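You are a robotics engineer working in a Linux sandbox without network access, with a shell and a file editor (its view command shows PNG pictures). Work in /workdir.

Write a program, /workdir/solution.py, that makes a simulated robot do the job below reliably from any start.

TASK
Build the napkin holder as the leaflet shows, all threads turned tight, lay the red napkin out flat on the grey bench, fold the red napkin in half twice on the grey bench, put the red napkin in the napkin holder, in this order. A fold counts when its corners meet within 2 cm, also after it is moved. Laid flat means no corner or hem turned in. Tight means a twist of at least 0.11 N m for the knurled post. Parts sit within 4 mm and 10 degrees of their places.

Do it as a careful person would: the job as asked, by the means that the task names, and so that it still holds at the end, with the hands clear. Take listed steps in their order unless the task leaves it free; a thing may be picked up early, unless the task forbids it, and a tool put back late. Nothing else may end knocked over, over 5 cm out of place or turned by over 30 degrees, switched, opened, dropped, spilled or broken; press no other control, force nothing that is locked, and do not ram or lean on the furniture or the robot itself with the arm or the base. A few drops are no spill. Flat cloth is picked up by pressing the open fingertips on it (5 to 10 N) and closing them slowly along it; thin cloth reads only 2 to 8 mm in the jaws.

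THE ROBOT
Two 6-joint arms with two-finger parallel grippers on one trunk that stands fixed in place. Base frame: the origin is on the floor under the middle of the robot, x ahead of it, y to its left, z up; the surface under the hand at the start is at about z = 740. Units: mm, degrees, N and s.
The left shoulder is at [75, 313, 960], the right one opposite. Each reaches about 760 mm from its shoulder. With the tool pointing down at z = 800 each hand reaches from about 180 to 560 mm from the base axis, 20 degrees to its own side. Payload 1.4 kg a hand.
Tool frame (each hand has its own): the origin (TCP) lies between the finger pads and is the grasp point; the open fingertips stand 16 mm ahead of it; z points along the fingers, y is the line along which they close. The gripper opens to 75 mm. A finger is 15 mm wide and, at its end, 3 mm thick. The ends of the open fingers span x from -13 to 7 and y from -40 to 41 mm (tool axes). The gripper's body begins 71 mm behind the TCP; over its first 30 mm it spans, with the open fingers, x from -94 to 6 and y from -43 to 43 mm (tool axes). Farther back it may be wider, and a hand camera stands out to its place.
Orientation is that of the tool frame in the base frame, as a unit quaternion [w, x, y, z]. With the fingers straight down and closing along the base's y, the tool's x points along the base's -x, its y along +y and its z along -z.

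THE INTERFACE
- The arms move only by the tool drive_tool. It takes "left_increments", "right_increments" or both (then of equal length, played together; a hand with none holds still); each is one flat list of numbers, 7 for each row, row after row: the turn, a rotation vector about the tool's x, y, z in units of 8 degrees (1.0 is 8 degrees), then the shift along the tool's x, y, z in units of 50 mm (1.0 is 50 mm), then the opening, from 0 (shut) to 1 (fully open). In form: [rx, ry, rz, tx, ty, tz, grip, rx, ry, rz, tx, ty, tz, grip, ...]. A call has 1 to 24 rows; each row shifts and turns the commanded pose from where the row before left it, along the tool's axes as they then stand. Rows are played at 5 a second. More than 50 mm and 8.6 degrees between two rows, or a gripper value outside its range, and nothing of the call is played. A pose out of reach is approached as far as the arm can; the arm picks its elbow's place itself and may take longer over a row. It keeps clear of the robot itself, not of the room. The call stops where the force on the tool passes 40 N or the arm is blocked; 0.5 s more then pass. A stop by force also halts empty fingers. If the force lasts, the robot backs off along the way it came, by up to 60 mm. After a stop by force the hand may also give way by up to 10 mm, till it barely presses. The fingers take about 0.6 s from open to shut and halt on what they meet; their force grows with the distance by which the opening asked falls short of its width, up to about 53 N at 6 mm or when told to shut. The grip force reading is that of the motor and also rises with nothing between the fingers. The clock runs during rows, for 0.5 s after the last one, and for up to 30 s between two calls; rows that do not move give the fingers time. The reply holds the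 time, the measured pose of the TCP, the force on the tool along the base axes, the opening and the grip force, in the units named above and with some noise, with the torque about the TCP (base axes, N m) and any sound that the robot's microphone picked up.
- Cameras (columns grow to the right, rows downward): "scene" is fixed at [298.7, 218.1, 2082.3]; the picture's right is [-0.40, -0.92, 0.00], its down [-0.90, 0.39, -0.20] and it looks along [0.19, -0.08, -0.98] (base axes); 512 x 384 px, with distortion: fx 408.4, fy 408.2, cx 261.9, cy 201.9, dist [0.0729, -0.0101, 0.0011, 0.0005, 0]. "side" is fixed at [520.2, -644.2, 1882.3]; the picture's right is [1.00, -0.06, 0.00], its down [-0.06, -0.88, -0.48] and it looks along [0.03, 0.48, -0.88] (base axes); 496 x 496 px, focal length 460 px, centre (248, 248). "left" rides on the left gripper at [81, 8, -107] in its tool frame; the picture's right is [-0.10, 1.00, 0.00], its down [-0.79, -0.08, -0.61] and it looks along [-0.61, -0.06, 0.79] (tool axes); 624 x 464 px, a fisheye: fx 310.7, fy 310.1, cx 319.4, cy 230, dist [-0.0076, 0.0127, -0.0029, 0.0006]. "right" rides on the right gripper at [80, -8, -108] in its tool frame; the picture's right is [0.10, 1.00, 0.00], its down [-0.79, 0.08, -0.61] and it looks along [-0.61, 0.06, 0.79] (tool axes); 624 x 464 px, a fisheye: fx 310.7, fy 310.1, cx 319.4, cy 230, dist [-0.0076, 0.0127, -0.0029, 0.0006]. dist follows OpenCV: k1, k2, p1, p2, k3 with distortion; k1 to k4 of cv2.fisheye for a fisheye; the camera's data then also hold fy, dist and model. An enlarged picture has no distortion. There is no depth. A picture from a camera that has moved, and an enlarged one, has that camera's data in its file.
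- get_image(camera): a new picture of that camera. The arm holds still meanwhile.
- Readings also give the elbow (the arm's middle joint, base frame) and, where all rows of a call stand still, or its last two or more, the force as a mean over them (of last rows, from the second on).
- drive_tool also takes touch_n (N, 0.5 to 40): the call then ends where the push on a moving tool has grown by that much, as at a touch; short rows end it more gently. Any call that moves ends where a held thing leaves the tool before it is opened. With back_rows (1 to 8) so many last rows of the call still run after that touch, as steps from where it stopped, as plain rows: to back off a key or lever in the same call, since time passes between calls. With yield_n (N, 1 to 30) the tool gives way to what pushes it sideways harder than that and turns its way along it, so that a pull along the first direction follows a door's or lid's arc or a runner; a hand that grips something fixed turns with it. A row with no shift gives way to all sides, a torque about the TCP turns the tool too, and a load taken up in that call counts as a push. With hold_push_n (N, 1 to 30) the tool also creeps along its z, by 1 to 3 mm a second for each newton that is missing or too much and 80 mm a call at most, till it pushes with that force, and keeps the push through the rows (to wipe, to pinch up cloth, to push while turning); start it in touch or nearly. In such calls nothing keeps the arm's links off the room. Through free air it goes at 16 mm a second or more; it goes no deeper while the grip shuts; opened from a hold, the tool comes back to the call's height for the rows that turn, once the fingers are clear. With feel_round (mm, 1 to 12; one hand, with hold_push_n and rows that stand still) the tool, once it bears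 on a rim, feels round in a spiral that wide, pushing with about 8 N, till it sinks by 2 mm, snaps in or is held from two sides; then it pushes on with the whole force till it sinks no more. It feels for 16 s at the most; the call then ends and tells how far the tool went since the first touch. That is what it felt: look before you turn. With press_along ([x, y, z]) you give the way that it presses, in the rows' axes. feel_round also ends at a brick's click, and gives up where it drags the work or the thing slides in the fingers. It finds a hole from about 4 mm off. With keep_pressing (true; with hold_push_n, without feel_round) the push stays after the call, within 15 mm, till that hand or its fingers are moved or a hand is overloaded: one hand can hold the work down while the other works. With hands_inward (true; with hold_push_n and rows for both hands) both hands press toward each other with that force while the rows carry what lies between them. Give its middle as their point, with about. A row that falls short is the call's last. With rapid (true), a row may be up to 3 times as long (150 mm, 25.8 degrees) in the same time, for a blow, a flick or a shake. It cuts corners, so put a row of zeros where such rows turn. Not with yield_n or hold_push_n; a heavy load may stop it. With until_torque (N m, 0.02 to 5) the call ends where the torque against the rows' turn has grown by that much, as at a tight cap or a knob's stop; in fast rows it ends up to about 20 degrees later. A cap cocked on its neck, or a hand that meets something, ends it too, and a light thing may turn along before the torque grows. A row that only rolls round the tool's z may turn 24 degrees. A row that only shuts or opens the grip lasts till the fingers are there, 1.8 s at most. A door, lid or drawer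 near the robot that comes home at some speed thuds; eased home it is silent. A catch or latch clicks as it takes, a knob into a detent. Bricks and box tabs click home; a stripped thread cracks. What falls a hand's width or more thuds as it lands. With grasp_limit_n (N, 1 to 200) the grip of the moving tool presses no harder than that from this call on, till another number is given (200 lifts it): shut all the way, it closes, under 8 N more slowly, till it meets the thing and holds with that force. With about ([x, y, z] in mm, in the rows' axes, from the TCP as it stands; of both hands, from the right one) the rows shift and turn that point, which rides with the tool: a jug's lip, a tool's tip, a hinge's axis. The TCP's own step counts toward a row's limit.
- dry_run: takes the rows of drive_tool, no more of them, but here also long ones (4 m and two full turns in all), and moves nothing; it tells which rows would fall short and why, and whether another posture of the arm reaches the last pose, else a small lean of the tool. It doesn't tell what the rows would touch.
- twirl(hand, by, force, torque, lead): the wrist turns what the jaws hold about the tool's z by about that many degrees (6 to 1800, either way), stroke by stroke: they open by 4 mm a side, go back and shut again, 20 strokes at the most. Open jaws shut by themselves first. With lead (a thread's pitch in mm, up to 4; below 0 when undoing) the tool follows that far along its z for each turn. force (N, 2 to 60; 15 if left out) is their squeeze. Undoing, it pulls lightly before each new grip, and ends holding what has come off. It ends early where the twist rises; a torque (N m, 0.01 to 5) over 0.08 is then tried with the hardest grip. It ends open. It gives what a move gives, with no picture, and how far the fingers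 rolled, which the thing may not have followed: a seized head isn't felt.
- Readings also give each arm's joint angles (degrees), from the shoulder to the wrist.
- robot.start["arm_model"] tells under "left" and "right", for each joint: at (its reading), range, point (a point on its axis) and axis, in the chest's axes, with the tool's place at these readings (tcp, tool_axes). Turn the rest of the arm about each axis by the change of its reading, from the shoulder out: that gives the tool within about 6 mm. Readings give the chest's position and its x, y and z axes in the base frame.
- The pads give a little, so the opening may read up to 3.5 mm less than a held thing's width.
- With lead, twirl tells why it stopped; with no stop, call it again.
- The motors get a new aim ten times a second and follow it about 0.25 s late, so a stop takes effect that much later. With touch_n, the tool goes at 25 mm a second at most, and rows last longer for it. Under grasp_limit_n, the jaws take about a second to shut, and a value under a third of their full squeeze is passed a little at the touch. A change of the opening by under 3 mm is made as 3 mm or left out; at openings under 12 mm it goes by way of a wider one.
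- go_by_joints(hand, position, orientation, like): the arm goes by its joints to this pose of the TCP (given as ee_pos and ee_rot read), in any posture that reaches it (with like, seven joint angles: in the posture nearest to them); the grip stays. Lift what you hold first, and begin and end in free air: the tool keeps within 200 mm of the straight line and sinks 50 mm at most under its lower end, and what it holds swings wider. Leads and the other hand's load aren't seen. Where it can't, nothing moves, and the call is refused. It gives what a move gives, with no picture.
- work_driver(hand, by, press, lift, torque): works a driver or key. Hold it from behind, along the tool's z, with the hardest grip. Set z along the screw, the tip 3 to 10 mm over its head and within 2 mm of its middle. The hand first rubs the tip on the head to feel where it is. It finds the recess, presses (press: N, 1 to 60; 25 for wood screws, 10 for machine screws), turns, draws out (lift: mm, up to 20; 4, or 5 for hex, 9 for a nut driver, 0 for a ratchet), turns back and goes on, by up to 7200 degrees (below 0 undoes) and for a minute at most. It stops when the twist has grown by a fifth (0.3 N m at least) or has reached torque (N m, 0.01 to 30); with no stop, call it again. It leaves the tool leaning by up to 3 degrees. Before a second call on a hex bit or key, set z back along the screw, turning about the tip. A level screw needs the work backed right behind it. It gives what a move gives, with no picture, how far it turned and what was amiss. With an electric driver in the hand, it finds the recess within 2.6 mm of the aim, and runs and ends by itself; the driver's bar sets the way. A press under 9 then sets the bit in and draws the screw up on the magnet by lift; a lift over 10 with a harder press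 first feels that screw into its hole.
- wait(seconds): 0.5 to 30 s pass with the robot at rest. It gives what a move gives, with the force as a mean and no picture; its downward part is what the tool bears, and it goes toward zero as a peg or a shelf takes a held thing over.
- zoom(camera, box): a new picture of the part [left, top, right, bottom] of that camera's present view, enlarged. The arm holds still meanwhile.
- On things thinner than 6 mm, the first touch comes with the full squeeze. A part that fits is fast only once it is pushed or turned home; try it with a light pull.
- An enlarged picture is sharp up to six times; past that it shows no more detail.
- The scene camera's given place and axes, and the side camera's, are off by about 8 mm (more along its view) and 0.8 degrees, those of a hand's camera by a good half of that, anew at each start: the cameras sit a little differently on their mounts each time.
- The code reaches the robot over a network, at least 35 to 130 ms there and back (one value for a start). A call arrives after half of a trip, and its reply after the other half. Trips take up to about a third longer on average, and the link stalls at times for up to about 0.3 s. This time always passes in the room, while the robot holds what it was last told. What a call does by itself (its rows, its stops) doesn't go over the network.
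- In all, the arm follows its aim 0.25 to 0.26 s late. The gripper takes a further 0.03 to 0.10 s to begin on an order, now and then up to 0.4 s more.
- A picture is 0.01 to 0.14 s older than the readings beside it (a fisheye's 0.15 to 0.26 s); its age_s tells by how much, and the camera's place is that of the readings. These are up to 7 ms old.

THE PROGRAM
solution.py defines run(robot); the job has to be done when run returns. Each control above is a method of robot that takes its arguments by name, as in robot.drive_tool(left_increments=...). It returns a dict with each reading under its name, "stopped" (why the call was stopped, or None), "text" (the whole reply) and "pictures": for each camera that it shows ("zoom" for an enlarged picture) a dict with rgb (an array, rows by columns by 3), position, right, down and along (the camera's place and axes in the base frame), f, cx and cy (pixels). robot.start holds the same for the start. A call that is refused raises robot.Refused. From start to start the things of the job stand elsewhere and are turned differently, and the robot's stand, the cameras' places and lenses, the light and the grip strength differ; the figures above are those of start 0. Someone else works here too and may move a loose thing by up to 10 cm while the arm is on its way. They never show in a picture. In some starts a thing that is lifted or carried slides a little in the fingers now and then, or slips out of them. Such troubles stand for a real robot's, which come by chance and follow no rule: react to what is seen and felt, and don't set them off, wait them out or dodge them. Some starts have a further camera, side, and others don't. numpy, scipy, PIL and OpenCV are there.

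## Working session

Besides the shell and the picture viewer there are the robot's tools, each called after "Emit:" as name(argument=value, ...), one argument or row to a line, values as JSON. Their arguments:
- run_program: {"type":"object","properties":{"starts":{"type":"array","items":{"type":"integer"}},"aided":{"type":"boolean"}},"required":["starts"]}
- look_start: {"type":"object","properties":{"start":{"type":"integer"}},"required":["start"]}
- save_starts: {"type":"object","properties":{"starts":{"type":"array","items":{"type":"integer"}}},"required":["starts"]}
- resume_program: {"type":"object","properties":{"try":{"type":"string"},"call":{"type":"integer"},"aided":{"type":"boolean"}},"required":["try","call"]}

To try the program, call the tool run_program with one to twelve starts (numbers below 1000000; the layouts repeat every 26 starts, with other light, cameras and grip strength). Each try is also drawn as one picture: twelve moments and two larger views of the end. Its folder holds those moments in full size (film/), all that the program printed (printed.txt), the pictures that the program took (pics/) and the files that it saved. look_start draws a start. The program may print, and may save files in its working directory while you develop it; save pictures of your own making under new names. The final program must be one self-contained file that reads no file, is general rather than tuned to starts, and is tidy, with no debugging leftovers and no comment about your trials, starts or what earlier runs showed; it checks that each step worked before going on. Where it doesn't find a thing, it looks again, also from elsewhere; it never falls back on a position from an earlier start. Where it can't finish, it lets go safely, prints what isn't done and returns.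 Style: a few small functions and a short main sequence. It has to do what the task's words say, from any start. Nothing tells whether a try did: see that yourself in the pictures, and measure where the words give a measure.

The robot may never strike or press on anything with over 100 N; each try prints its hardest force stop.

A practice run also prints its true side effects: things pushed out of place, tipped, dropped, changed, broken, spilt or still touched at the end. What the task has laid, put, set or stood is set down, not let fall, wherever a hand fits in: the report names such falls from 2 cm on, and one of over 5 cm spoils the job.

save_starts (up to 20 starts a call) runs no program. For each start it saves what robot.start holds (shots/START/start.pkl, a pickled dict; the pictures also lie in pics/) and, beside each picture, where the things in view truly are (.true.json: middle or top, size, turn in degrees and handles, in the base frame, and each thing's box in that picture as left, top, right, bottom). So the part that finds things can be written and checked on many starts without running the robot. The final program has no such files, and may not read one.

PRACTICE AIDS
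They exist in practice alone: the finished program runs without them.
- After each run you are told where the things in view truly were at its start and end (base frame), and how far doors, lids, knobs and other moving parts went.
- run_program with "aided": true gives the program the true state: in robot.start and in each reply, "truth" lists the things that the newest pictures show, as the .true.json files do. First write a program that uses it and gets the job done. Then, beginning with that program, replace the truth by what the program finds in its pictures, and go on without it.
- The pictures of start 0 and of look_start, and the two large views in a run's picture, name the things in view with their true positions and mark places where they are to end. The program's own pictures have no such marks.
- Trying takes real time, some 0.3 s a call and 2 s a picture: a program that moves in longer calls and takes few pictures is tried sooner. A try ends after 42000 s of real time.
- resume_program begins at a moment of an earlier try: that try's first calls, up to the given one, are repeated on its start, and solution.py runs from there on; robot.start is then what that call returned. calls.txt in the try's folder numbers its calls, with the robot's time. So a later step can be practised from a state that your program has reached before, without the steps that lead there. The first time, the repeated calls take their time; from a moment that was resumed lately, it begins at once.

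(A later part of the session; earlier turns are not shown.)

View /workdir/a.png

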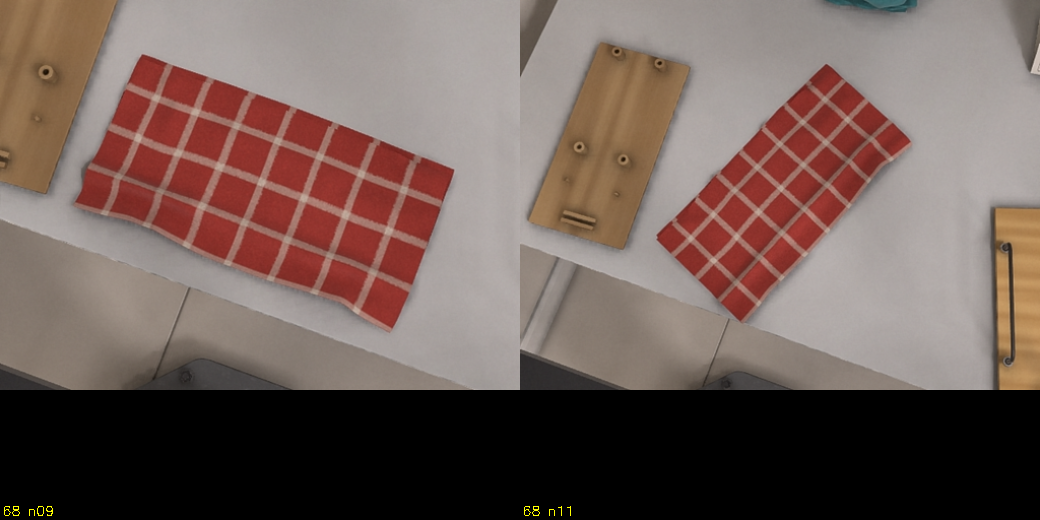

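```bash
cd /workdir && ./py - <<'EOF'
from sub import sub
sub('i_napkin.py', '(400, aside), 45)', '(400, aside), 56)')
sub('tests/hooks.py', '''        o['stow'](room, folds); tell(f'DONE{(_tm.time() - cur["t0"]) / 60:.0f}')
''', '''        o['stow'](room, folds); tell(f'DONE{(_tm.time() - cur["t0"]) / 60:.0f}')
        for _ in range(EXTRA):
            hot(room.rig.robot); c = cur['c']; s = plan_stow(room, crease_pinches(c, folds))
            if not s: tell('noplan'); break
            try: s.play(c); folds.follow(s)
            except Mishap as e: tell(f'[{str(e)[:28]}]'); let_go_and_look(room)
            if folds.gap(find_napkin(room)) > 70: break
''')
sub('tests/hooks.py', 'CAP = 4500', 'CAP = 4500; EXTRA = 3')
sub('tests/hooks.py', "('STOW' if d.end[2, 3] > 748 else 'R') if", "('STOW' if d.end[2, 3] > 748 else 'R') + f'{d.roll}' * (d.roll < 28) if")
EOF
cat tests/smoke.py; time ./py dev/labsmoke.py 54 tests/hooks.py tests/full0.py tests/smoke.py 2>&1 | tail -15 | cut -c1-250
```

```text
def survey(room): cur['room'] = room
def build_holder(room): pass
_Room = Room
def Room(robot):
    globals()['Room'] = _Room; return surveyed(robot)
1:99 FLAT0 2:99 F 3:(5,8) b1,0,-0 w 4:(6,10) b3,14,1 T 5:(5,11) b4,13,1 F 6:<14> e14 drag [the holder is not where it w] 7:<14> e14 drag [the holder is not where it w] 8:<14> e14 drag [the holder is not where it w] 9:<14> e14 R 10:<17> e12 R 11:<17> 

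1:99 FLAT0 2:99 F 3:(5,8) b1,0,-0 w 4:(6,10) b3,14,1 T 5:(5,11) b4,13,1 F 6:<14> e14 drag [the holder is not where it w] 7:<14> e14 drag [the holder is not where it w] 8:<14> e14 drag [the holder is not where it w] 9:<14> e14 R 10:<17> e12 R 11:<17> 

real	2m6.085s
user	2m1.448s
sys	0m1.114s
```

```bash
cd /workdir && ./py - <<'EOF'
s = open('src/i_napkin.py').read()
a, b = s.index('def stow(room, folds):'), s.index('def serve_napkin(')
s = s[:a] + '''def stow(room, folds):
    """Draw the holder near, and put the napkin in it. While its corners only nearly meet, it is lifted and pulled out afresh."""
    moves, drags = "", 0

    def step():
        nonlocal moves, drags
        cloth = find_napkin(room)
        gap, choosy = folds.gap(cloth), moves.count("s") < 3 and room.rig.reply["time"] < PATIENCE
        if gap < MEETING - 3 * choosy and in_holder(room, cloth.outline).all():
            return True
        if gap < MEETING and not in_holder(room, cloth.centre) and central(room, room.holder) < (2.9, 2.8, 2.7, 0)[drags]:
            drags += 1
            return move_holder(room, cloth, central)
        scoop, letter = next_scoop(room, cloth, folds, gap, moves)
        scoop.play(cloth)
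        folds.follow(scoop)
        moves, drags, room.mishaps = moves + letter, min(drags, 1), 0
    persist(room, "put the napkin in the holder", step, lambda: let_go_and_look(room), 5)


''' + s[b:]
open('src/i_napkin.py', 'w').write(s)
EOF
python3 build.py tests/hooks.py tests/full0.py; ls hot.py stop 2>&1; ./py -m pyflakes solution.py 2>&1 | head -5; df -h /workdir | tail -1
```

```text
ls: cannot access 'hot.py': No such file or directory
ls: cannot access 'stop': No such file or directory
python3.13: No module named pyflakes
/dev/vda        252G   36G   47G  44% /
```

Emit:
run_program(
  starts=[60,62,64,67,69,72,73,74,75,76,210,211],
  aided=true,
)

```text
start 60: the program ran to its end; ended at 649 s after 401 calls; force stops 0; side effects: nh rail1 is still touched; picture: runs/168_start60/film.png
truly, at the start (base frame, mm): napkin holder middle [523.0, -342.0, 752.0], turned 75.0 degrees; name plate middle [291.0, 477.0, 769.0], turned -104.0 degrees; wire rail middle [477.0, 466.0, 778.0], turned -104.0 degrees; knurled post middle [356.0, 544.0, 756.0], turned 10.0 degrees; wire rail middle [460.0, 398.0, 778.0], turned -104.0 degrees; knurled post middle [406.0, 316.0, 751.0], turned 87.0 degrees; red napkin middle [411.0, 100.0, 759.0], its own corners [[458.0, 125.0, 741.0], [488.0, 13.0, 741.0], [351.0, 32.0, 741.0], [333.0, 243.0, 741.0]], 23% lying open; grey bench top [598.0, 30.0, 740.0], turned -90.0 degrees; napkin holder top [523.0, -342.0, 752.0], turned 75.0 degrees; rail board middle [415.0, 446.0, 755.0], turned -104.0 degrees
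truly, at the end (base frame, mm): napkin holder middle [483.0, -314.0, 752.0], turned 63.0 degrees; name plate middle [288.0, 455.0, 769.0], turned -98.0 degrees; wire rail middle [474.0, 460.0, 778.0], turned -98.0 degrees; knurled post middle [340.0, -309.0, 780.0], turned -67.0 degrees; wire rail middle [198.0, -460.0, 958.0], turned 61.0 degrees; knurled post middle [394.0, -202.0, 780.0], turned -77.0 degrees; red napkin middle [411.0, 100.0, 759.0], its own corners [[458.0, 125.0, 741.0], [488.0, 13.0, 741.0], [351.0, 32.0, 741.0], [333.0, 243.0, 741.0]], 23% lying open; grey bench top [598.0, 30.0, 740.0], turned -90.0 degrees; napkin holder top [483.0, -314.0, 752.0], turned 63.0 degrees
drag [the right hand cannot reach ] [no free way for the left han] [no free way for the left han] [no free way for the left han] [no free way for the left han] [no free way for the left han] [no free way for the left han] [no free way for the left han] [no free way for the left han] [no free way for the left han] [no free way for the left han] [no free way for the left han] END | 15min

start 62: the program ran to its end; ended at 2194 s after 1391 calls; force stops 1, the hardest at 40 N; side effects: none; picture: runs/168_start62/film.png
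truly, at the start (base frame, mm): napkin holder middle [385.0, -357.0, 752.0], turned -92.0 degrees; name plate middle [312.0, 307.0, 769.0], turned -79.0 degrees; wire rail middle [485.0, 377.0, 778.0], turned -79.0 degrees; knurled post middle [399.0, 236.0, 757.0], turned -136.0 degrees; wire rail middle [499.0, 308.0, 778.0], turned -79.0 degrees; knurled post middle [513.0, 241.0, 751.0], turned -82.0 degrees; red napkin middle [450.0, -8.0, 758.0], its own corners [[498.0, 38.0, 740.0], [540.0, -72.0, 742.0], [405.0, -80.0, 741.0], [360.0, 121.0, 741.0]], 28% lying open; grey bench top [598.0, -70.0, 740.0], turned -90.0 degrees; napkin holder top [385.0, -357.0, 752.0], turned -92.0 degrees; rail board middle [438.0, 332.0, 755.0], turned -79.0 degrees
truly, at the end (base frame, mm): napkin holder middle [385.0, -357.0, 752.0], turned -92.0 degrees; name plate middle [256.0, -353.0, 772.0], turned -92.0 degrees; wire rail middle [390.0, -227.0, 782.0], turned -92.0 degrees; knurled post middle [517.0, -302.0, 780.0], turned -124.0 degrees; wire rail middle [381.0, -487.0, 782.0], turned -92.0 degrees; knurled post middle [513.0, -422.0, 780.0], turned -6.0 degrees; red napkin middle [409.0, 11.0, 742.0], its own corners [[242.0, 197.0, 741.0], [219.0, -171.0, 741.0], [593.0, -179.0, 741.0], [588.0, 184.0, 741.0]], 97% lying open; grey bench top [598.0, -70.0, 740.0], turned -90.0 degrees; napkin holder top [385.0, -357.0, 752.0], turned -92.0 degrees; rail board middle [433.0, 328.0, 755.0], turned -78.0 degrees
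BUILT19 1:28 r 2:35 r 3:39 r 4:29 r 5:28 r 6:35 r 7:73 r 8:79 H 9:97 s 10:97 s 11:99 FLAT45 12:99 F 13:(5,10) b-2,-1,1 w 14:(21,24) b15,13,13 T 15:(20,24) b15,13,14 F 16:<36> e31 R 17:<35> e50 [the corners of the second fo] 18:<35> u [a pinch did not take] 19:<40> r 20:(20,27) r 21:33 r 22:61 i* 23:61 i* 24:61 r 25:73 H STOPPED END | 76min

start 64: the program ran to its end; ended at 2188 s after 1361 calls; force stops 0; side effects: none; picture: runs/168_start64/film.png
truly, at the start (base frame, mm): napkin holder middle [445.0, -282.0, 752.0], turned 172.0 degrees; name plate middle [314.0, 375.0, 769.0], turned -80.0 degrees; wire rail middle [488.0, 443.0, 778.0], turned -80.0 degrees; knurled post middle [474.0, 325.0, 757.0], turned -40.0 degrees; wire rail middle [501.0, 374.0, 778.0], turned -80.0 degrees; knurled post middle [360.0, 364.0, 760.0], turned -10.0 degrees; red napkin middle [422.0, 35.0, 756.0], its own corners [[463.0, 67.0, 741.0], [518.0, -34.0, 741.0], [389.0, -40.0, 741.0], [320.0, 163.0, 741.0]], 34% lying open; grey bench top [598.0, -20.0, 740.0], turned -90.0 degrees; napkin holder top [445.0, -282.0, 752.0], turned 172.0 degrees; rail board middle [440.0, 399.0, 755.0], turned -80.0 degrees
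truly, at the end (base frame, mm): napkin holder middle [423.0, -293.0, 752.0], turned 179.0 degrees; name plate middle [426.0, -163.0, 772.0], turned -2.0 degrees; wire rail middle [553.0, -296.0, 782.0], turned 179.0 degrees; knurled post middle [360.0, -422.0, 780.0], turned -124.0 degrees; wire rail middle [293.0, -291.0, 782.0], turned -1.0 degrees; knurled post middle [480.0, -424.0, 780.0], turned -35.0 degrees; red napkin middle [429.0, 52.0, 746.0], its own corners [[497.0, 162.0, 741.0], [500.0, 29.0, 741.0], [568.0, 62.0, 741.0], [504.0, 162.0, 741.0]], 31% lying open; grey bench top [598.0, -20.0, 740.0], turned -90.0 degrees; napkin holder top [423.0, -293.0, 752.0], turned 179.0 degrees; rail board middle [437.0, 398.0, 755.0], turned -80.0 degrees
drag [a rail has shifted in the ri] BUILT20 1:35 r 2:34 r 3:34 r 4:76 H 5:88 s 6:90 s 7:96 s 8:96 s 9:99 FLAT34 10:99 F 11:(1,10) b0,0,1 w 12:(8,10) b1,4,8 T 13:(8,11) b0,2,7 F 14:31 e124 [the corners of the second fo] 15:31 u 16:39 r 17:35 r 18:48 r 19:72 i* 20:72 H 21:98 i* 22:98 FLAT69 23:98 F 24:(2,3) b0,1,0 w 25:(9,15) b10,9,10 T 26:(9,14) b6,2,9 F STOPPED END | 76min

start 67: the program ran to its end; ended at 1942 s after 1335 calls; force stops 2, the hardest at 40 N; side effects: none; picture: runs/168_start67/film.png
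truly, at the start (base frame, mm): napkin holder middle [527.0, -359.0, 752.0], turned 10.0 degrees; name plate middle [333.0, 286.0, 769.0], turned -87.0 degrees; wire rail middle [514.0, 330.0, 778.0], turned -87.0 degrees; knurled post middle [370.0, 302.0, 760.0], turned -138.0 degrees; wire rail middle [517.0, 260.0, 778.0], turned -87.0 degrees; knurled post middle [531.0, 365.0, 760.0], turned 108.0 degrees; red napkin middle [469.0, 54.0, 759.0], its own corners [[535.0, 93.0, 744.0], [538.0, -31.0, 751.0], [440.0, -50.0, 741.0], [378.0, 185.0, 741.0]], 27% lying open; grey bench top [648.0, -70.0, 740.0], turned -90.0 degrees; napkin holder top [527.0, -359.0, 752.0], turned 10.0 degrees; rail board middle [461.0, 292.0, 755.0], turned -87.0 degrees
truly, at the end (base frame, mm): napkin holder middle [431.0, -255.0, 752.0], turned 0.0 degrees; name plate middle [431.0, -384.0, 772.0], turned 0.0 degrees; wire rail middle [301.0, -254.0, 782.0], turned 0.0 degrees; knurled post middle [372.0, -124.0, 780.0], turned -157.0 degrees; wire rail middle [561.0, -255.0, 782.0], turned 0.0 degrees; knurled post middle [492.0, -125.0, 780.0], turned -101.0 degrees; red napkin middle [453.0, -262.0, 755.0], its own corners [[552.0, -176.0, 754.0], [548.0, -176.0, 753.0], [464.0, -171.0, 760.0], [467.0, -173.0, 765.0]], 25% lying open; grey bench top [648.0, -70.0, 740.0], turned -90.0 degrees; napkin holder top [431.0, -255.0, 752.0], turned 0.0 degrees; rail board middle [454.0, 289.0, 755.0], turned -86.0 degrees
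drag BUILT18 1:27 r 2:74 H 3:100 FLAT23 4:100 F 5:(3,6) b0,1,-0 w 6:(9,11) b9,12,9 T 7:(9,11) b10,12,8 F 8:<14> e24 R 9:<21> e36 [the corners of the second fo] 10:<21> u 11:45 H 12:64 r 13:73 H 14:92 s 15:95 FLAT48 16:95 F 17:(7,7) b1,1,-1 w 18:(11,12) b8,10,7 T 19:(10,12) b8,9,7 F 20:<17> e12 drag 21:<17> e12 drag 22:<17> e12 drag [the holder cannot be brought] 23:<17> e12 STOW 24:(8,11) e18 STOW20 25:(4,6) e17 DONE60 STOW20 [a pinch did not take] 26:(4,5) e26 STOW20 [a pinch did not take] 27:(5,6) e24 STOW20 [a pinch did not take] 28:(4,6) e24 END | 62min

start 69: the program ran to its end; ended at 1529 s after 1010 calls; force stops 0; side effects: nh rail0 on the floor; nh plate on the floor; nh board on the floor; picture: runs/168_start69/film.png
truly, at the start (base frame, mm): napkin holder middle [461.0, -195.0, 752.0], turned 15.0 degrees; name plate middle [250.0, 475.0, 769.0], turned -92.0 degrees; wire rail middle [434.0, 505.0, 778.0], turned -92.0 degrees; knurled post middle [270.0, 379.0, 754.0], turned 39.0 degrees; wire rail middle [432.0, 435.0, 778.0], turned -92.0 degrees; knurled post middle [377.0, 469.0, 760.0], turned -175.0 degrees; red napkin middle [386.0, 178.0, 758.0], its own corners [[421.0, 222.0, 740.0], [493.0, 129.0, 742.0], [401.0, 69.0, 741.0], [250.0, 282.0, 741.0]], 29% lying open; grey bench top [598.0, 80.0, 740.0], turned -90.0 degrees; napkin holder top [461.0, -195.0, 752.0], turned 15.0 degrees; rail board middle [378.0, 471.0, 755.0], turned -92.0 degrees
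truly, at the end (base frame, mm): napkin holder middle [431.0, -227.0, 752.0], turned 13.0 degrees; name plate middle [-785.0, 700.0, 2.0], turned -157.0 degrees; wire rail middle [-158.0, 641.0, 3.0], turned 102.0 degrees; knurled post middle [343.0, -114.0, 780.0], turned -177.0 degrees; wire rail middle [557.0, -197.0, 782.0], turned -167.0 degrees; knurled post middle [459.0, -86.0, 780.0], turned -68.0 degrees; red napkin middle [373.0, 163.0, 756.0], its own corners [[427.0, 202.0, 740.0], [448.0, 75.0, 741.0], [373.0, 54.0, 741.0], [248.0, 286.0, 741.0]], 29% lying open; grey bench top [598.0, 80.0, 740.0], turned -90.0 degrees; napkin holder top [431.0, -227.0, 752.0], turned 13.0 degrees
drag [a rail does not come up as i] [the right hand does not see ] [a rail is not where it was] [a rail is nowhere to be seen] [a rail is nowhere to be seen] [a rail is nowhere to be seen] [a rail is nowhere to be seen] [a rail is nowhere to be seen] [a rail is nowhere to be seen] [a rail is nowhere to be seen] [a rail is nowhere to be seen] [a rail is nowhere to be seen] [a rail is nowhere to be seen] [a rail is nowhere to be seen] END | 31min

start 72: the program ran to its end; ended at 2581 s after 1784 calls; force stops 2, the hardest at 62 N; side effects: none; picture: runs/168_start72/film.png
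truly, at the start (base frame, mm): napkin holder middle [451.0, -466.0, 752.0], turned -122.0 degrees; name plate middle [275.0, 363.0, 769.0], turned -108.0 degrees; wire rail middle [460.0, 340.0, 778.0], turned -108.0 degrees; knurled post middle [276.0, 273.0, 757.0], turned -168.0 degrees; wire rail middle [438.0, 273.0, 778.0], turned -108.0 degrees; knurled post middle [346.0, 338.0, 760.0], turned -74.0 degrees; red napkin middle [431.0, -68.0, 760.0], its own corners [[463.0, -26.0, 740.0], [546.0, -103.0, 748.0], [434.0, -144.0, 741.0], [282.0, 14.0, 741.0]], 29% lying open; grey bench top [598.0, -70.0, 740.0], turned -90.0 degrees; napkin holder top [451.0, -466.0, 752.0], turned -122.0 degrees; rail board middle [397.0, 324.0, 755.0], turned -108.0 degrees
truly, at the end (base frame, mm): napkin holder middle [290.0, -385.0, 752.0], turned -83.0 degrees; name plate middle [161.0, -401.0, 772.0], turned -83.0 degrees; wire rail middle [274.0, -256.0, 782.0], turned 97.0 degrees; knurled post middle [412.0, -308.0, 780.0], turned -21.0 degrees; wire rail middle [307.0, -513.0, 781.0], turned 97.0 degrees; knurled post middle [427.0, -427.0, 780.0], turned -6.0 degrees; red napkin middle [425.0, -1.0, 743.0], its own corners [[514.0, -92.0, 744.0], [504.0, -91.0, 741.0], [518.0, -93.0, 743.0], [521.0, -88.0, 743.0]], 26% lying open; grey bench top [598.0, -70.0, 740.0], turned -90.0 degrees; napkin holder top [290.0, -385.0, 752.0], turned -83.0 degrees; rail board middle [397.0, 316.0, 755.0], turned -104.0 degrees
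drag drag [a rail does not snap in] [a rail has shifted in the ri] [a rail has shifted in the ri] BUILT25 1:30 r 2:33 r 3:38 H 4:92 s 5:92 s 6:96 s 7:96 s 8:96 H 9:96 FLAT36 10:96 F 11:(5,15) b1,1,-1 w 12:(8,13) b8,5,1 T 13:(9,13) b8,6,3 F 14:<47> e17 drag [the holder is not where it w] 15:<47> e16 drag 16:<47> e17 drag [the holder cannot be brought] 17:<47> e17 STOW20 18:<30> e45 STOW [a pinch did not take] 19:<29> e44 STOW20 20:(26,32) e100 [the corners of the second fo] 21:(26,32) r* 22:(22,34) drag [the holder is not where it w] 23:(22,34) drag 24:(22,34) r 25:38 r 26:53 r 27:62 r 28:68 H 29:97 i* 30:97 FLAT71 31:97 F 32:(2,13) b-1,-1,0 w 33:(3,18) b4,5,5 T 34:(5,18) b5,6,6 F STOPPED END | 79min

start 73: the program ran to its end; ended at 1440 s after 936 calls; force stops 1, the hardest at 40 N; side effects: none; picture: runs/168_start73/film.png
truly, at the start (base frame, mm): napkin holder middle [452.0, -365.0, 752.0], turned -25.0 degrees; name plate middle [220.0, 283.0, 769.0], turned -82.0 degrees; wire rail middle [396.0, 342.0, 778.0], turned -82.0 degrees; knurled post middle [342.0, 221.0, 757.0], turned -28.0 degrees; wire rail middle [406.0, 273.0, 778.0], turned -82.0 degrees; knurled post middle [401.0, 136.0, 751.0], turned -104.0 degrees; red napkin middle [457.0, -10.0, 757.0], its own corners [[494.0, 35.0, 741.0], [542.0, -74.0, 744.0], [451.0, -112.0, 741.0], [341.0, 107.0, 741.0]], 30% lying open; grey bench top [548.0, -70.0, 740.0], turned -90.0 degrees; napkin holder top [452.0, -365.0, 752.0], turned -25.0 degrees; rail board middle [347.0, 300.0, 755.0], turned -82.0 degrees
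truly, at the end (base frame, mm): napkin holder middle [396.0, -265.0, 752.0], turned -5.0 degrees; name plate middle [384.0, -395.0, 772.0], turned 175.0 degrees; wire rail middle [267.0, -254.0, 782.0], turned 175.0 degrees; knurled post middle [348.0, -131.0, 780.0], turned -91.0 degrees; wire rail middle [526.0, -277.0, 782.0], turned 175.0 degrees; knurled post middle [467.0, -141.0, 780.0], turned 30.0 degrees; red napkin middle [418.0, -268.0, 755.0], its own corners [[518.0, -187.0, 757.0], [449.0, -196.0, 769.0], [515.0, -187.0, 753.0], [517.0, -188.0, 754.0]], 26% lying open; grey bench top [548.0, -70.0, 740.0], turned -90.0 degrees; napkin holder top [396.0, -265.0, 752.0], turned -5.0 degrees; rail board middle [346.0, 299.0, 755.0], turned -83.0 degrees
drag BUILT17 1:30 r 2:34 r 3:77 H 4:96 FLAT24 5:96 F 6:(8,15) b-2,1,-1 w 7:(16,19) b7,7,6 T 8:(15,19) b9,7,6 F 9:<12> e13 drag 10:<12> e13 drag 11:<12> e13 drag [the holder cannot be brought] 12:<12> e13 STOW 13:(2,4) e22 STOW15 14:(1,4) e16 DONE36 STOW15 15:(1,4) e12 STOW15 16:(4,4) e19 STOW11 17:(2,3) e18 END | 43min

start 74: the program ran to its end; ended at 2358 s after 1548 calls; force stops 1, the hardest at 57 N; side effects: none; picture: runs/168_start74/film.png
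truly, at the start (base frame, mm): napkin holder middle [478.0, -291.0, 752.0], turned -147.0 degrees; name plate middle [372.0, 369.0, 769.0], turned -83.0 degrees; wire rail middle [550.0, 426.0, 778.0], turned -83.0 degrees; knurled post middle [367.0, 436.0, 760.0], turned -142.0 degrees; wire rail middle [558.0, 356.0, 778.0], turned -83.0 degrees; knurled post middle [434.0, 427.0, 760.0], turned 92.0 degrees; red napkin middle [513.0, 63.0, 757.0], its own corners [[544.0, 105.0, 741.0], [617.0, 36.0, 755.0], [494.0, -29.0, 741.0], [369.0, 146.0, 741.0]], 30% lying open; grey bench top [648.0, 30.0, 740.0], turned -90.0 degrees; napkin holder top [478.0, -291.0, 752.0], turned -147.0 degrees; rail board middle [500.0, 384.0, 755.0], turned -83.0 degrees
truly, at the end (base frame, mm): napkin holder middle [432.0, -178.0, 752.0], turned 160.0 degrees; name plate middle [477.0, -56.0, 772.0], turned -20.0 degrees; wire rail middle [554.0, -223.0, 782.0], turned 160.0 degrees; knurled post middle [444.0, -321.0, 780.0], turned -98.0 degrees; wire rail middle [310.0, -134.0, 782.0], turned 160.0 degrees; knurled post middle [331.0, -280.0, 780.0], turned -138.0 degrees; red napkin middle [450.0, -193.0, 755.0], its own corners [[565.0, -141.0, 753.0], [567.0, -139.0, 754.0], [565.0, -140.0, 755.0], [550.0, -133.0, 759.0]], 26% lying open; grey bench top [648.0, 30.0, 740.0], turned -90.0 degrees; napkin holder top [432.0, -178.0, 752.0], turned 160.0 degrees; rail board middle [494.0, 384.0, 755.0], turned -83.0 degrees
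drag [the right hand cannot reach ] [the right hand cannot reach ] BUILT19 1:30 drag 2:30 r 3:56 r 4:44 r 5:50 r 6:61 i* 7:61 i* 8:61 r 9:63 H 10:95 s 11:95 s 12:90 s 13:92 s 14:93 H 15:89 s 16:90 s 17:89 s 18:90 r 19:74 H 20:99 FLAT44 21:99 F 22:(4,4) b-1,-1,0 w 23:(7,10) b6,6,2 T 24:(7,9) b7,3,5 [the corners of the first fol] 25:(7,9) H 26:(13,13) r 27:29 r 28:43 r 29:63 H 30:97 FLAT63 31:97 F 32:(2,5) b-0,0,-0 w 33:(9,9) b3,8,6 T 34:(9,9) b5,8,6 F 35:<12> e13 drag 36:<12> e13 drag 37:<12> e13 STOW 38:(3,4) e12 DONE73 STOW15 39:<19> e12 STOPPED END | 76min

start 75: the program ran to its end; ended at 1989 s after 1205 calls; force stops 2, the hardest at 47 N; side effects: none; picture: runs/168_start75/film.png
truly, at the start (base frame, mm): napkin holder middle [394.0, -268.0, 752.0], turned -168.0 degrees; name plate middle [244.0, 373.0, 769.0], turned -84.0 degrees; wire rail middle [423.0, 426.0, 778.0], turned -84.0 degrees; knurled post middle [326.0, 377.0, 760.0], turned -78.0 degrees; wire rail middle [430.0, 356.0, 778.0], turned -84.0 degrees; knurled post middle [230.0, 454.0, 757.0], turned 128.0 degrees; red napkin middle [323.0, 105.0, 760.0], its own corners [[373.0, 138.0, 741.0], [409.0, 62.0, 755.0], [295.0, 9.0, 741.0], [220.0, 231.0, 741.0]], 26% lying open; grey bench top [548.0, 30.0, 740.0], turned -90.0 degrees; napkin holder top [394.0, -268.0, 752.0], turned -168.0 degrees; rail board middle [372.0, 386.0, 755.0], turned -84.0 degrees
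truly, at the end (base frame, mm): napkin holder middle [407.0, -223.0, 752.0], turned 171.0 degrees; name plate middle [426.0, -95.0, 772.0], turned -9.0 degrees; wire rail middle [535.0, -243.0, 782.0], turned 171.0 degrees; knurled post middle [446.0, -361.0, 780.0], turned -91.0 degrees; wire rail middle [278.0, -203.0, 782.0], turned 171.0 degrees; knurled post middle [328.0, -343.0, 780.0], turned 173.0 degrees; red napkin middle [429.0, -239.0, 754.0], its own corners [[536.0, -169.0, 753.0], [537.0, -175.0, 756.0], [528.0, -170.0, 757.0], [532.0, -168.0, 753.0]], 27% lying open; grey bench top [548.0, 30.0, 740.0], turned -90.0 degrees; napkin holder top [407.0, -223.0, 752.0], turned 171.0 degrees; rail board middle [371.0, 387.0, 755.0], turned -85.0 degrees
drag [the right hand does not see ] [the right hand does not see ] BUILT19 1:26 r 2:52 r 3:53 r 4:64 r 5:68 i* 6:67 i* 7:67 H 8:92 s 9:88 s 10:97 s 11:97 s 12:96 r 13:72 i* 14:71 H 15:93 s 16:97 FLAT45 17:97 F 18:(3,10) b-1,-0,-2 w 19:(9,17) b12,13,12 T 20:(8,17) b10,12,10 F 21:<10> e15 drag 22:<10> e15 STOW 23:<9> e13 DONE56 STOW15 24:<9> e16 STOW20 25:<9> e15 STOW11 26:<10> e14 END | 62min

start 76: the program ran to its end; ended at 208 s after 165 calls; force stops 0; side effects: none; picture: runs/168_start76/film.png
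truly, at the start (base frame, mm): napkin holder middle [486.0, -257.0, 752.0], turned -97.0 degrees; name plate middle [358.0, 464.0, 769.0], turned -79.0 degrees; wire rail middle [531.0, 533.0, 778.0], turned -79.0 degrees; knurled post middle [359.0, 379.0, 757.0], turned -148.0 degrees; wire rail middle [544.0, 464.0, 778.0], turned -79.0 degrees; knurled post middle [506.0, 401.0, 755.0], turned 0.0 degrees; red napkin middle [453.0, 189.0, 762.0], its own corners [[496.0, 220.0, 740.0], [535.0, 120.0, 741.0], [419.0, 118.0, 746.0], [359.0, 324.0, 741.0]], 22% lying open; grey bench top [648.0, 80.0, 740.0], turned -90.0 degrees; napkin holder top [486.0, -257.0, 752.0], turned -97.0 degrees; rail board middle [483.0, 488.0, 755.0], turned -79.0 degrees
truly, at the end (base frame, mm): napkin holder middle [486.0, -257.0, 752.0], turned -97.0 degrees; name plate middle [358.0, 464.0, 769.0], turned -79.0 degrees; wire rail middle [531.0, 533.0, 778.0], turned -79.0 degrees; knurled post middle [359.0, 379.0, 757.0], turned -148.0 degrees; wire rail middle [544.0, 464.0, 778.0], turned -79.0 degrees; knurled post middle [506.0, 401.0, 755.0], turned 0.0 degrees; red napkin middle [453.0, 189.0, 762.0], its own corners [[496.0, 220.0, 740.0], [535.0, 120.0, 741.0], [419.0, 118.0, 746.0], [359.0, 324.0, 741.0]], 22% lying open; grey bench top [648.0, 80.0, 740.0], turned -90.0 degrees; napkin holder top [486.0, -257.0, 752.0], turned -97.0 degrees; rail board middle [483.0, 488.0, 755.0], turned -79.0 degrees
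drag [the holder cannot be brought] drag [the holder cannot be brought] drag [the holder cannot be brought] drag [the holder cannot be brought] drag [the holder cannot be brought] drag [the holder cannot be brought] drag [the holder cannot be brought] drag [the holder cannot be brought] drag [the holder cannot be brought] drag [the holder cannot be brought] drag [the holder cannot be brought] END | 5min

start 210: the program ran to its end; ended at 1361 s after 877 calls; force stops 2, the hardest at 67 N; side effects: none; picture: runs/168_start210/film.png
truly, at the start (base frame, mm): napkin holder middle [501.0, -301.0, 752.0], turned -152.0 degrees; name plate middle [334.0, 392.0, 769.0], turned -69.0 degrees; wire rail middle [491.0, 491.0, 778.0], turned -69.0 degrees; knurled post middle [388.0, 492.0, 757.0], turned -115.0 degrees; wire rail middle [517.0, 426.0, 778.0], turned -69.0 degrees; knurled post middle [673.0, 387.0, 751.0], turned 4.0 degrees; red napkin middle [492.0, 147.0, 760.0], its own corners [[519.0, 202.0, 741.0], [597.0, 111.0, 741.0], [521.0, 47.0, 741.0], [347.0, 227.0, 741.0]], 24% lying open; grey bench top [648.0, 80.0, 740.0], turned -90.0 degrees; napkin holder top [501.0, -301.0, 752.0], turned -152.0 degrees; rail board middle [453.0, 439.0, 755.0], turned -69.0 degrees
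truly, at the end (base frame, mm): napkin holder middle [425.0, -205.0, 752.0], turned 161.0 degrees; name plate middle [468.0, -80.0, 772.0], turned -19.0 degrees; wire rail middle [548.0, -247.0, 782.0], turned -19.0 degrees; knurled post middle [326.0, -308.0, 780.0], turned 62.0 degrees; wire rail middle [302.0, -162.0, 782.0], turned -19.0 degrees; knurled post middle [439.0, -347.0, 780.0], turned 126.0 degrees; red napkin middle [453.0, -229.0, 754.0], its own corners [[567.0, -173.0, 754.0], [569.0, -177.0, 756.0], [567.0, -179.0, 757.0], [564.0, -179.0, 753.0]], 26% lying open; grey bench top [648.0, 80.0, 740.0], turned -90.0 degrees; napkin holder top [425.0, -205.0, 752.0], turned 161.0 degrees; rail board middle [449.0, 436.0, 755.0], turned -69.0 degrees
drag BUILT18 1:24 r 2:72 H 3:99 FLAT24 4:99 F 5:(1,7) b0,-1,0 w 6:(9,11) b10,10,6 T 7:(9,11) b10,10,4 F 8:<14> e11 drag 9:<14> e11 STOW 10:<7> e10 DONE36 STOW15 [a pinch did not take] 11:<7> e9 STOW20 [a pinch did not take] 12:<7> e10 STOW20 [a pinch did not take] 13:<7> e11 END | 38min

start 211: the program ran to its end; ended at 1497 s after 1006 calls; force stops 1, the hardest at 40 N; side effects: none; picture: runs/168_start211/film.png
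truly, at the start (base frame, mm): napkin holder middle [508.0, -368.0, 752.0], turned 42.0 degrees; name plate middle [340.0, 391.0, 769.0], turned -103.0 degrees; wire rail middle [527.0, 383.0, 778.0], turned -103.0 degrees; knurled post middle [647.0, 407.0, 751.0], turned 43.0 degrees; wire rail middle [510.0, 315.0, 778.0], turned -103.0 degrees; knurled post middle [386.0, 378.0, 760.0], turned -58.0 degrees; red napkin middle [506.0, -6.0, 759.0], its own corners [[539.0, 16.0, 741.0], [593.0, -76.0, 742.0], [491.0, -103.0, 741.0], [377.0, 105.0, 741.0]], 24% lying open; grey bench top [648.0, -20.0, 740.0], turned -90.0 degrees; napkin holder top [508.0, -368.0, 752.0], turned 42.0 degrees; rail board middle [465.0, 361.0, 755.0], turned -103.0 degrees
truly, at the end (base frame, mm): napkin holder middle [446.0, -254.0, 752.0], turned 10.0 degrees; name plate middle [468.0, -382.0, 772.0], turned 10.0 degrees; wire rail middle [318.0, -276.0, 781.0], turned -170.0 degrees; knurled post middle [365.0, -136.0, 780.0], turned 61.0 degrees; wire rail middle [575.0, -232.0, 782.0], turned 10.0 degrees; knurled post middle [484.0, -116.0, 780.0], turned -77.0 degrees; red napkin middle [470.0, -246.0, 755.0], its own corners [[570.0, -316.0, 755.0], [571.0, -327.0, 753.0], [565.0, -329.0, 753.0], [569.0, -314.0, 761.0]], 26% lying open; grey bench top [648.0, -20.0, 740.0], turned -90.0 degrees; napkin holder top [446.0, -254.0, 752.0], turned 10.0 degrees; rail board middle [459.0, 357.0, 755.0], turned -105.0 degrees
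drag BUILT17 1:24 r 2:73 H 3:89 s 4:92 s 5:96 i* 6:98 FLAT24 7:98 F 8:(5,12) b-2,1,1 w 9:(11,14) b1,6,7 T [no free way for the left han] 10:(11,14) b1,5,7 F 11:<16> e20 drag 12:<16> e20 drag [the holder cannot be brought] 13:<16> e20 drag [the holder cannot be brought] 14:<16> e20 STOW20 15:<13> e16 DONE36 STOW20 16:<13> e18 STOW20 17:<11> e22 STOW20 18:<17> e26 END | 45min
```

```bash
cd /workdir/dev; ../py pick.py 168 4 400 67/n23 67/n24 67/n25 72/n14 73/n12 73/n13 73/n14 72/n18 74/n37 74/n38 74/n39 211/n15; ../py stowlog.py 168 2>&1 | cut -c1-220 | head -70
```

```text
168 210 9 S 14 > 7  x 188 189 187 175 y 192 189 186 188 z  0  1  2 -1| x 185 186 185 184 y 193 190 187 186 z  0  1  3 -1 [ 430. -215.] L
168 62 16 R 36 > 35  x 188 195 196 174 y 186 201 184 172 z  5 -1 -1 -2| x 196 198 192 175 y 175 205 185 177 z  5 -1 -1 -2 [417.   2.] L
168 67 8 R 14 > 21  x 193 196 192 183 y 194 189 182 185 z -1  1  6 -1| x 191 197 192 182 y 206 186 186 200 z -1  1  5 -1 [428.  11.] L
168 67 23 S 17 > 8  x 189 179 187 194 y 189 184 186 189 z -1 -1  6  0| x 188 184 118 114 y 190 186 196 192 z  4 -1  3 13 [ 460. -267.] L
168 73 12 S 12 > 2  x 192 186 186 190 y 193 183 184 186 z  1  2 -1  0| x 188 108 186 187 y 192 112 188 189 z  3  1 -1  0 [ 423. -270.] L
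168 74 37 S 12 > 3  x 177 186 187 182 y 184 188 189 187 z -1 -1  0  2| x 184 185 187  78 y 188 193 189 154 z -1  0  0 10 [ 451. -191.] L
168 75 22 S 10 > 9  x 189 190 186 181 y 191 191 183 187 z -1  0  3 -1| x 191 192 188 185 y 194 192 187 194 z -1  2  4 -1 [ 447. -238.] L
```

View /workdir/a.png

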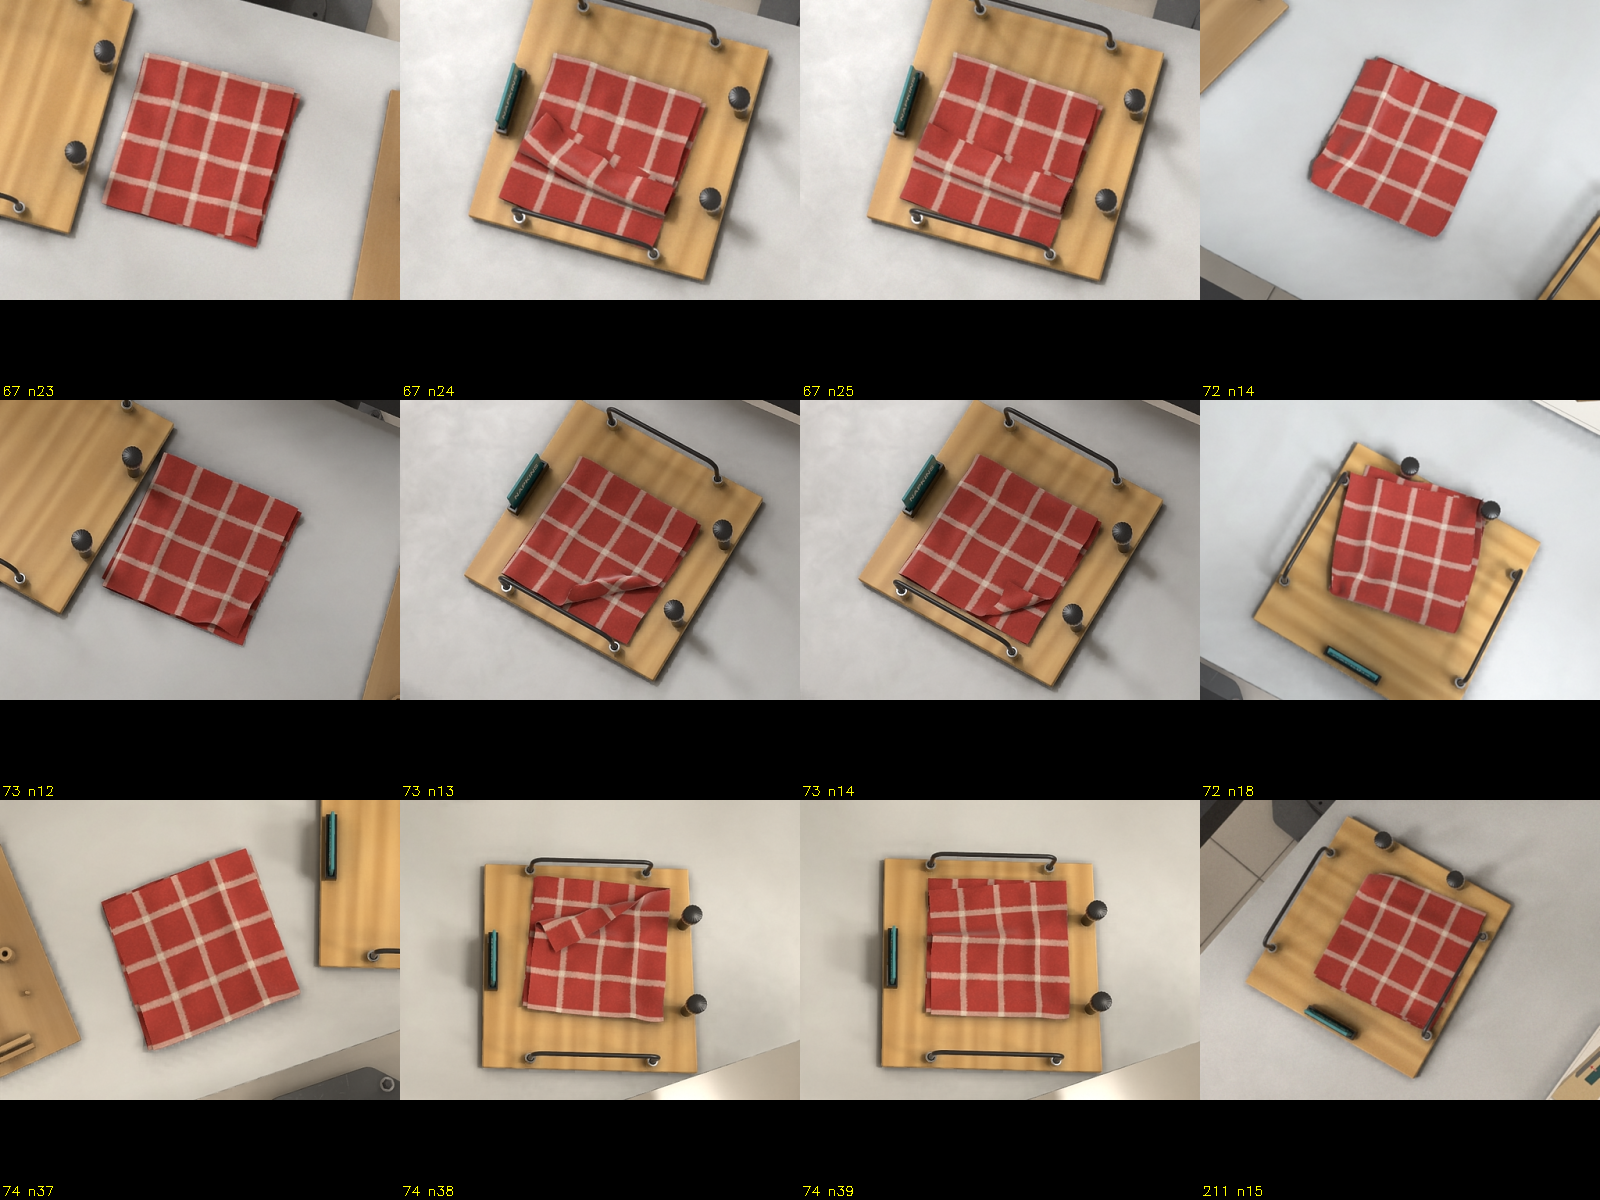

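```bash
cd /workdir; head -30 dev/labsmoke.py | cut -c1-200; ls dev | tr '\n' ' '; ./py -c "import mujoco; print(mujoco.__version__)"; ./py -c "import numba; print(numba.__version__)"; which gcc cc
```

```text
# labsmoke.py tests... : build with the fake feed, run, print the story, then build for real
import sys,os,subprocess,shutil
os.chdir('/workdir'); subprocess.run(['python3','build.py','tests/fakefeed.py',*sys.argv[2:]],check=True); src=open('solution.py').read()
subprocess.run(['python3','build.py',*sys.argv[2:]],check=True)
d=f'/tmp/000_start{sys.argv[1]}'; shutil.rmtree(d,ignore_errors=True); os.makedirs(d); os.chdir(d)
import types; m=types.ModuleType('sol'); sys.modules['sol']=m; exec(compile(src,'sol','exec'),m.__dict__)
f=object.__new__(m._fk.Fake); f.start=m._fk.shot(3); m.run(f); print(open('story.txt').read())
t=open('log.txt').read()
if 'Traceback' in t: print(t[t.index('Traceback'):][:1500])
a.png b.png blk.py blunt.py built.py c2.py c3.py clut.py coarse.py corners.py devtail.py dims.py drags.py drapes.py drift.py ear.py f1s.py f2.py f2chk.py f2l.py f2log.py f2s.py f2tab.py fake.py feas.py fingers.py firsts.py flatcheck.py floors.py foldlog.py foldplan.py gapchk.py gapest.py grid.py grid2.py h2.py h3.py hard.py hchk.py holder.py hov.py jp.py kin0.py kin1.py labsmoke.py lands.py lanes.py layouts.py lays.py lengths.py lib.py m.sh meet3.py meetfit.py meetfit2.py meets.py midtest.py mis.sh mont.py moves.py near.py off1.py off2.py off3.py off4.py off5.py off6.py off7.py ori.py pairdata.py pat.py pick.py pinches.py pinchtrace.py plans.py plates.py poses.pkl pulldata.py pullstat.py pv.py railfail.py railseat.py railt.py rapids.py replay.py roughs.py rows.sh s2.py s7.py s8.py s9.py seats.py seq.py short.py show.py side.py sidemap.py size.py smoke.py smoke2.py snaps.py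 spchk.py spo.py spots.py spreadplan.py sq.py sqf.py sqv.py stiff.py stowchk.py stowchk2.py stowlog.py stowmap.py stowpath.py sub.py swings.py sync.py t.sh t1.py t2.py tail.py tipchk.py tipchk2.py tipdata.py tr.py turnchk.py turnchk2.py twlog.py unf.py util.py vc.py when.py wid.py zoomcheck.py 3.10.0Traceback (most recent call last):
  File "<string>", line 1, in <module>
    import numba; print(numba.__version__)
    ^^^^^^^^^^^^
ModuleNotFoundError: No module named 'numba'
which: no gcc in (/usr/local/sbin:/usr/local/bin:/usr/sbin:/usr/bin:/sbin:/bin)
which: no cc in (/usr/local/sbin:/usr/local/bin:/usr/sbin:/usr/bin:/sbin:/bin)
```

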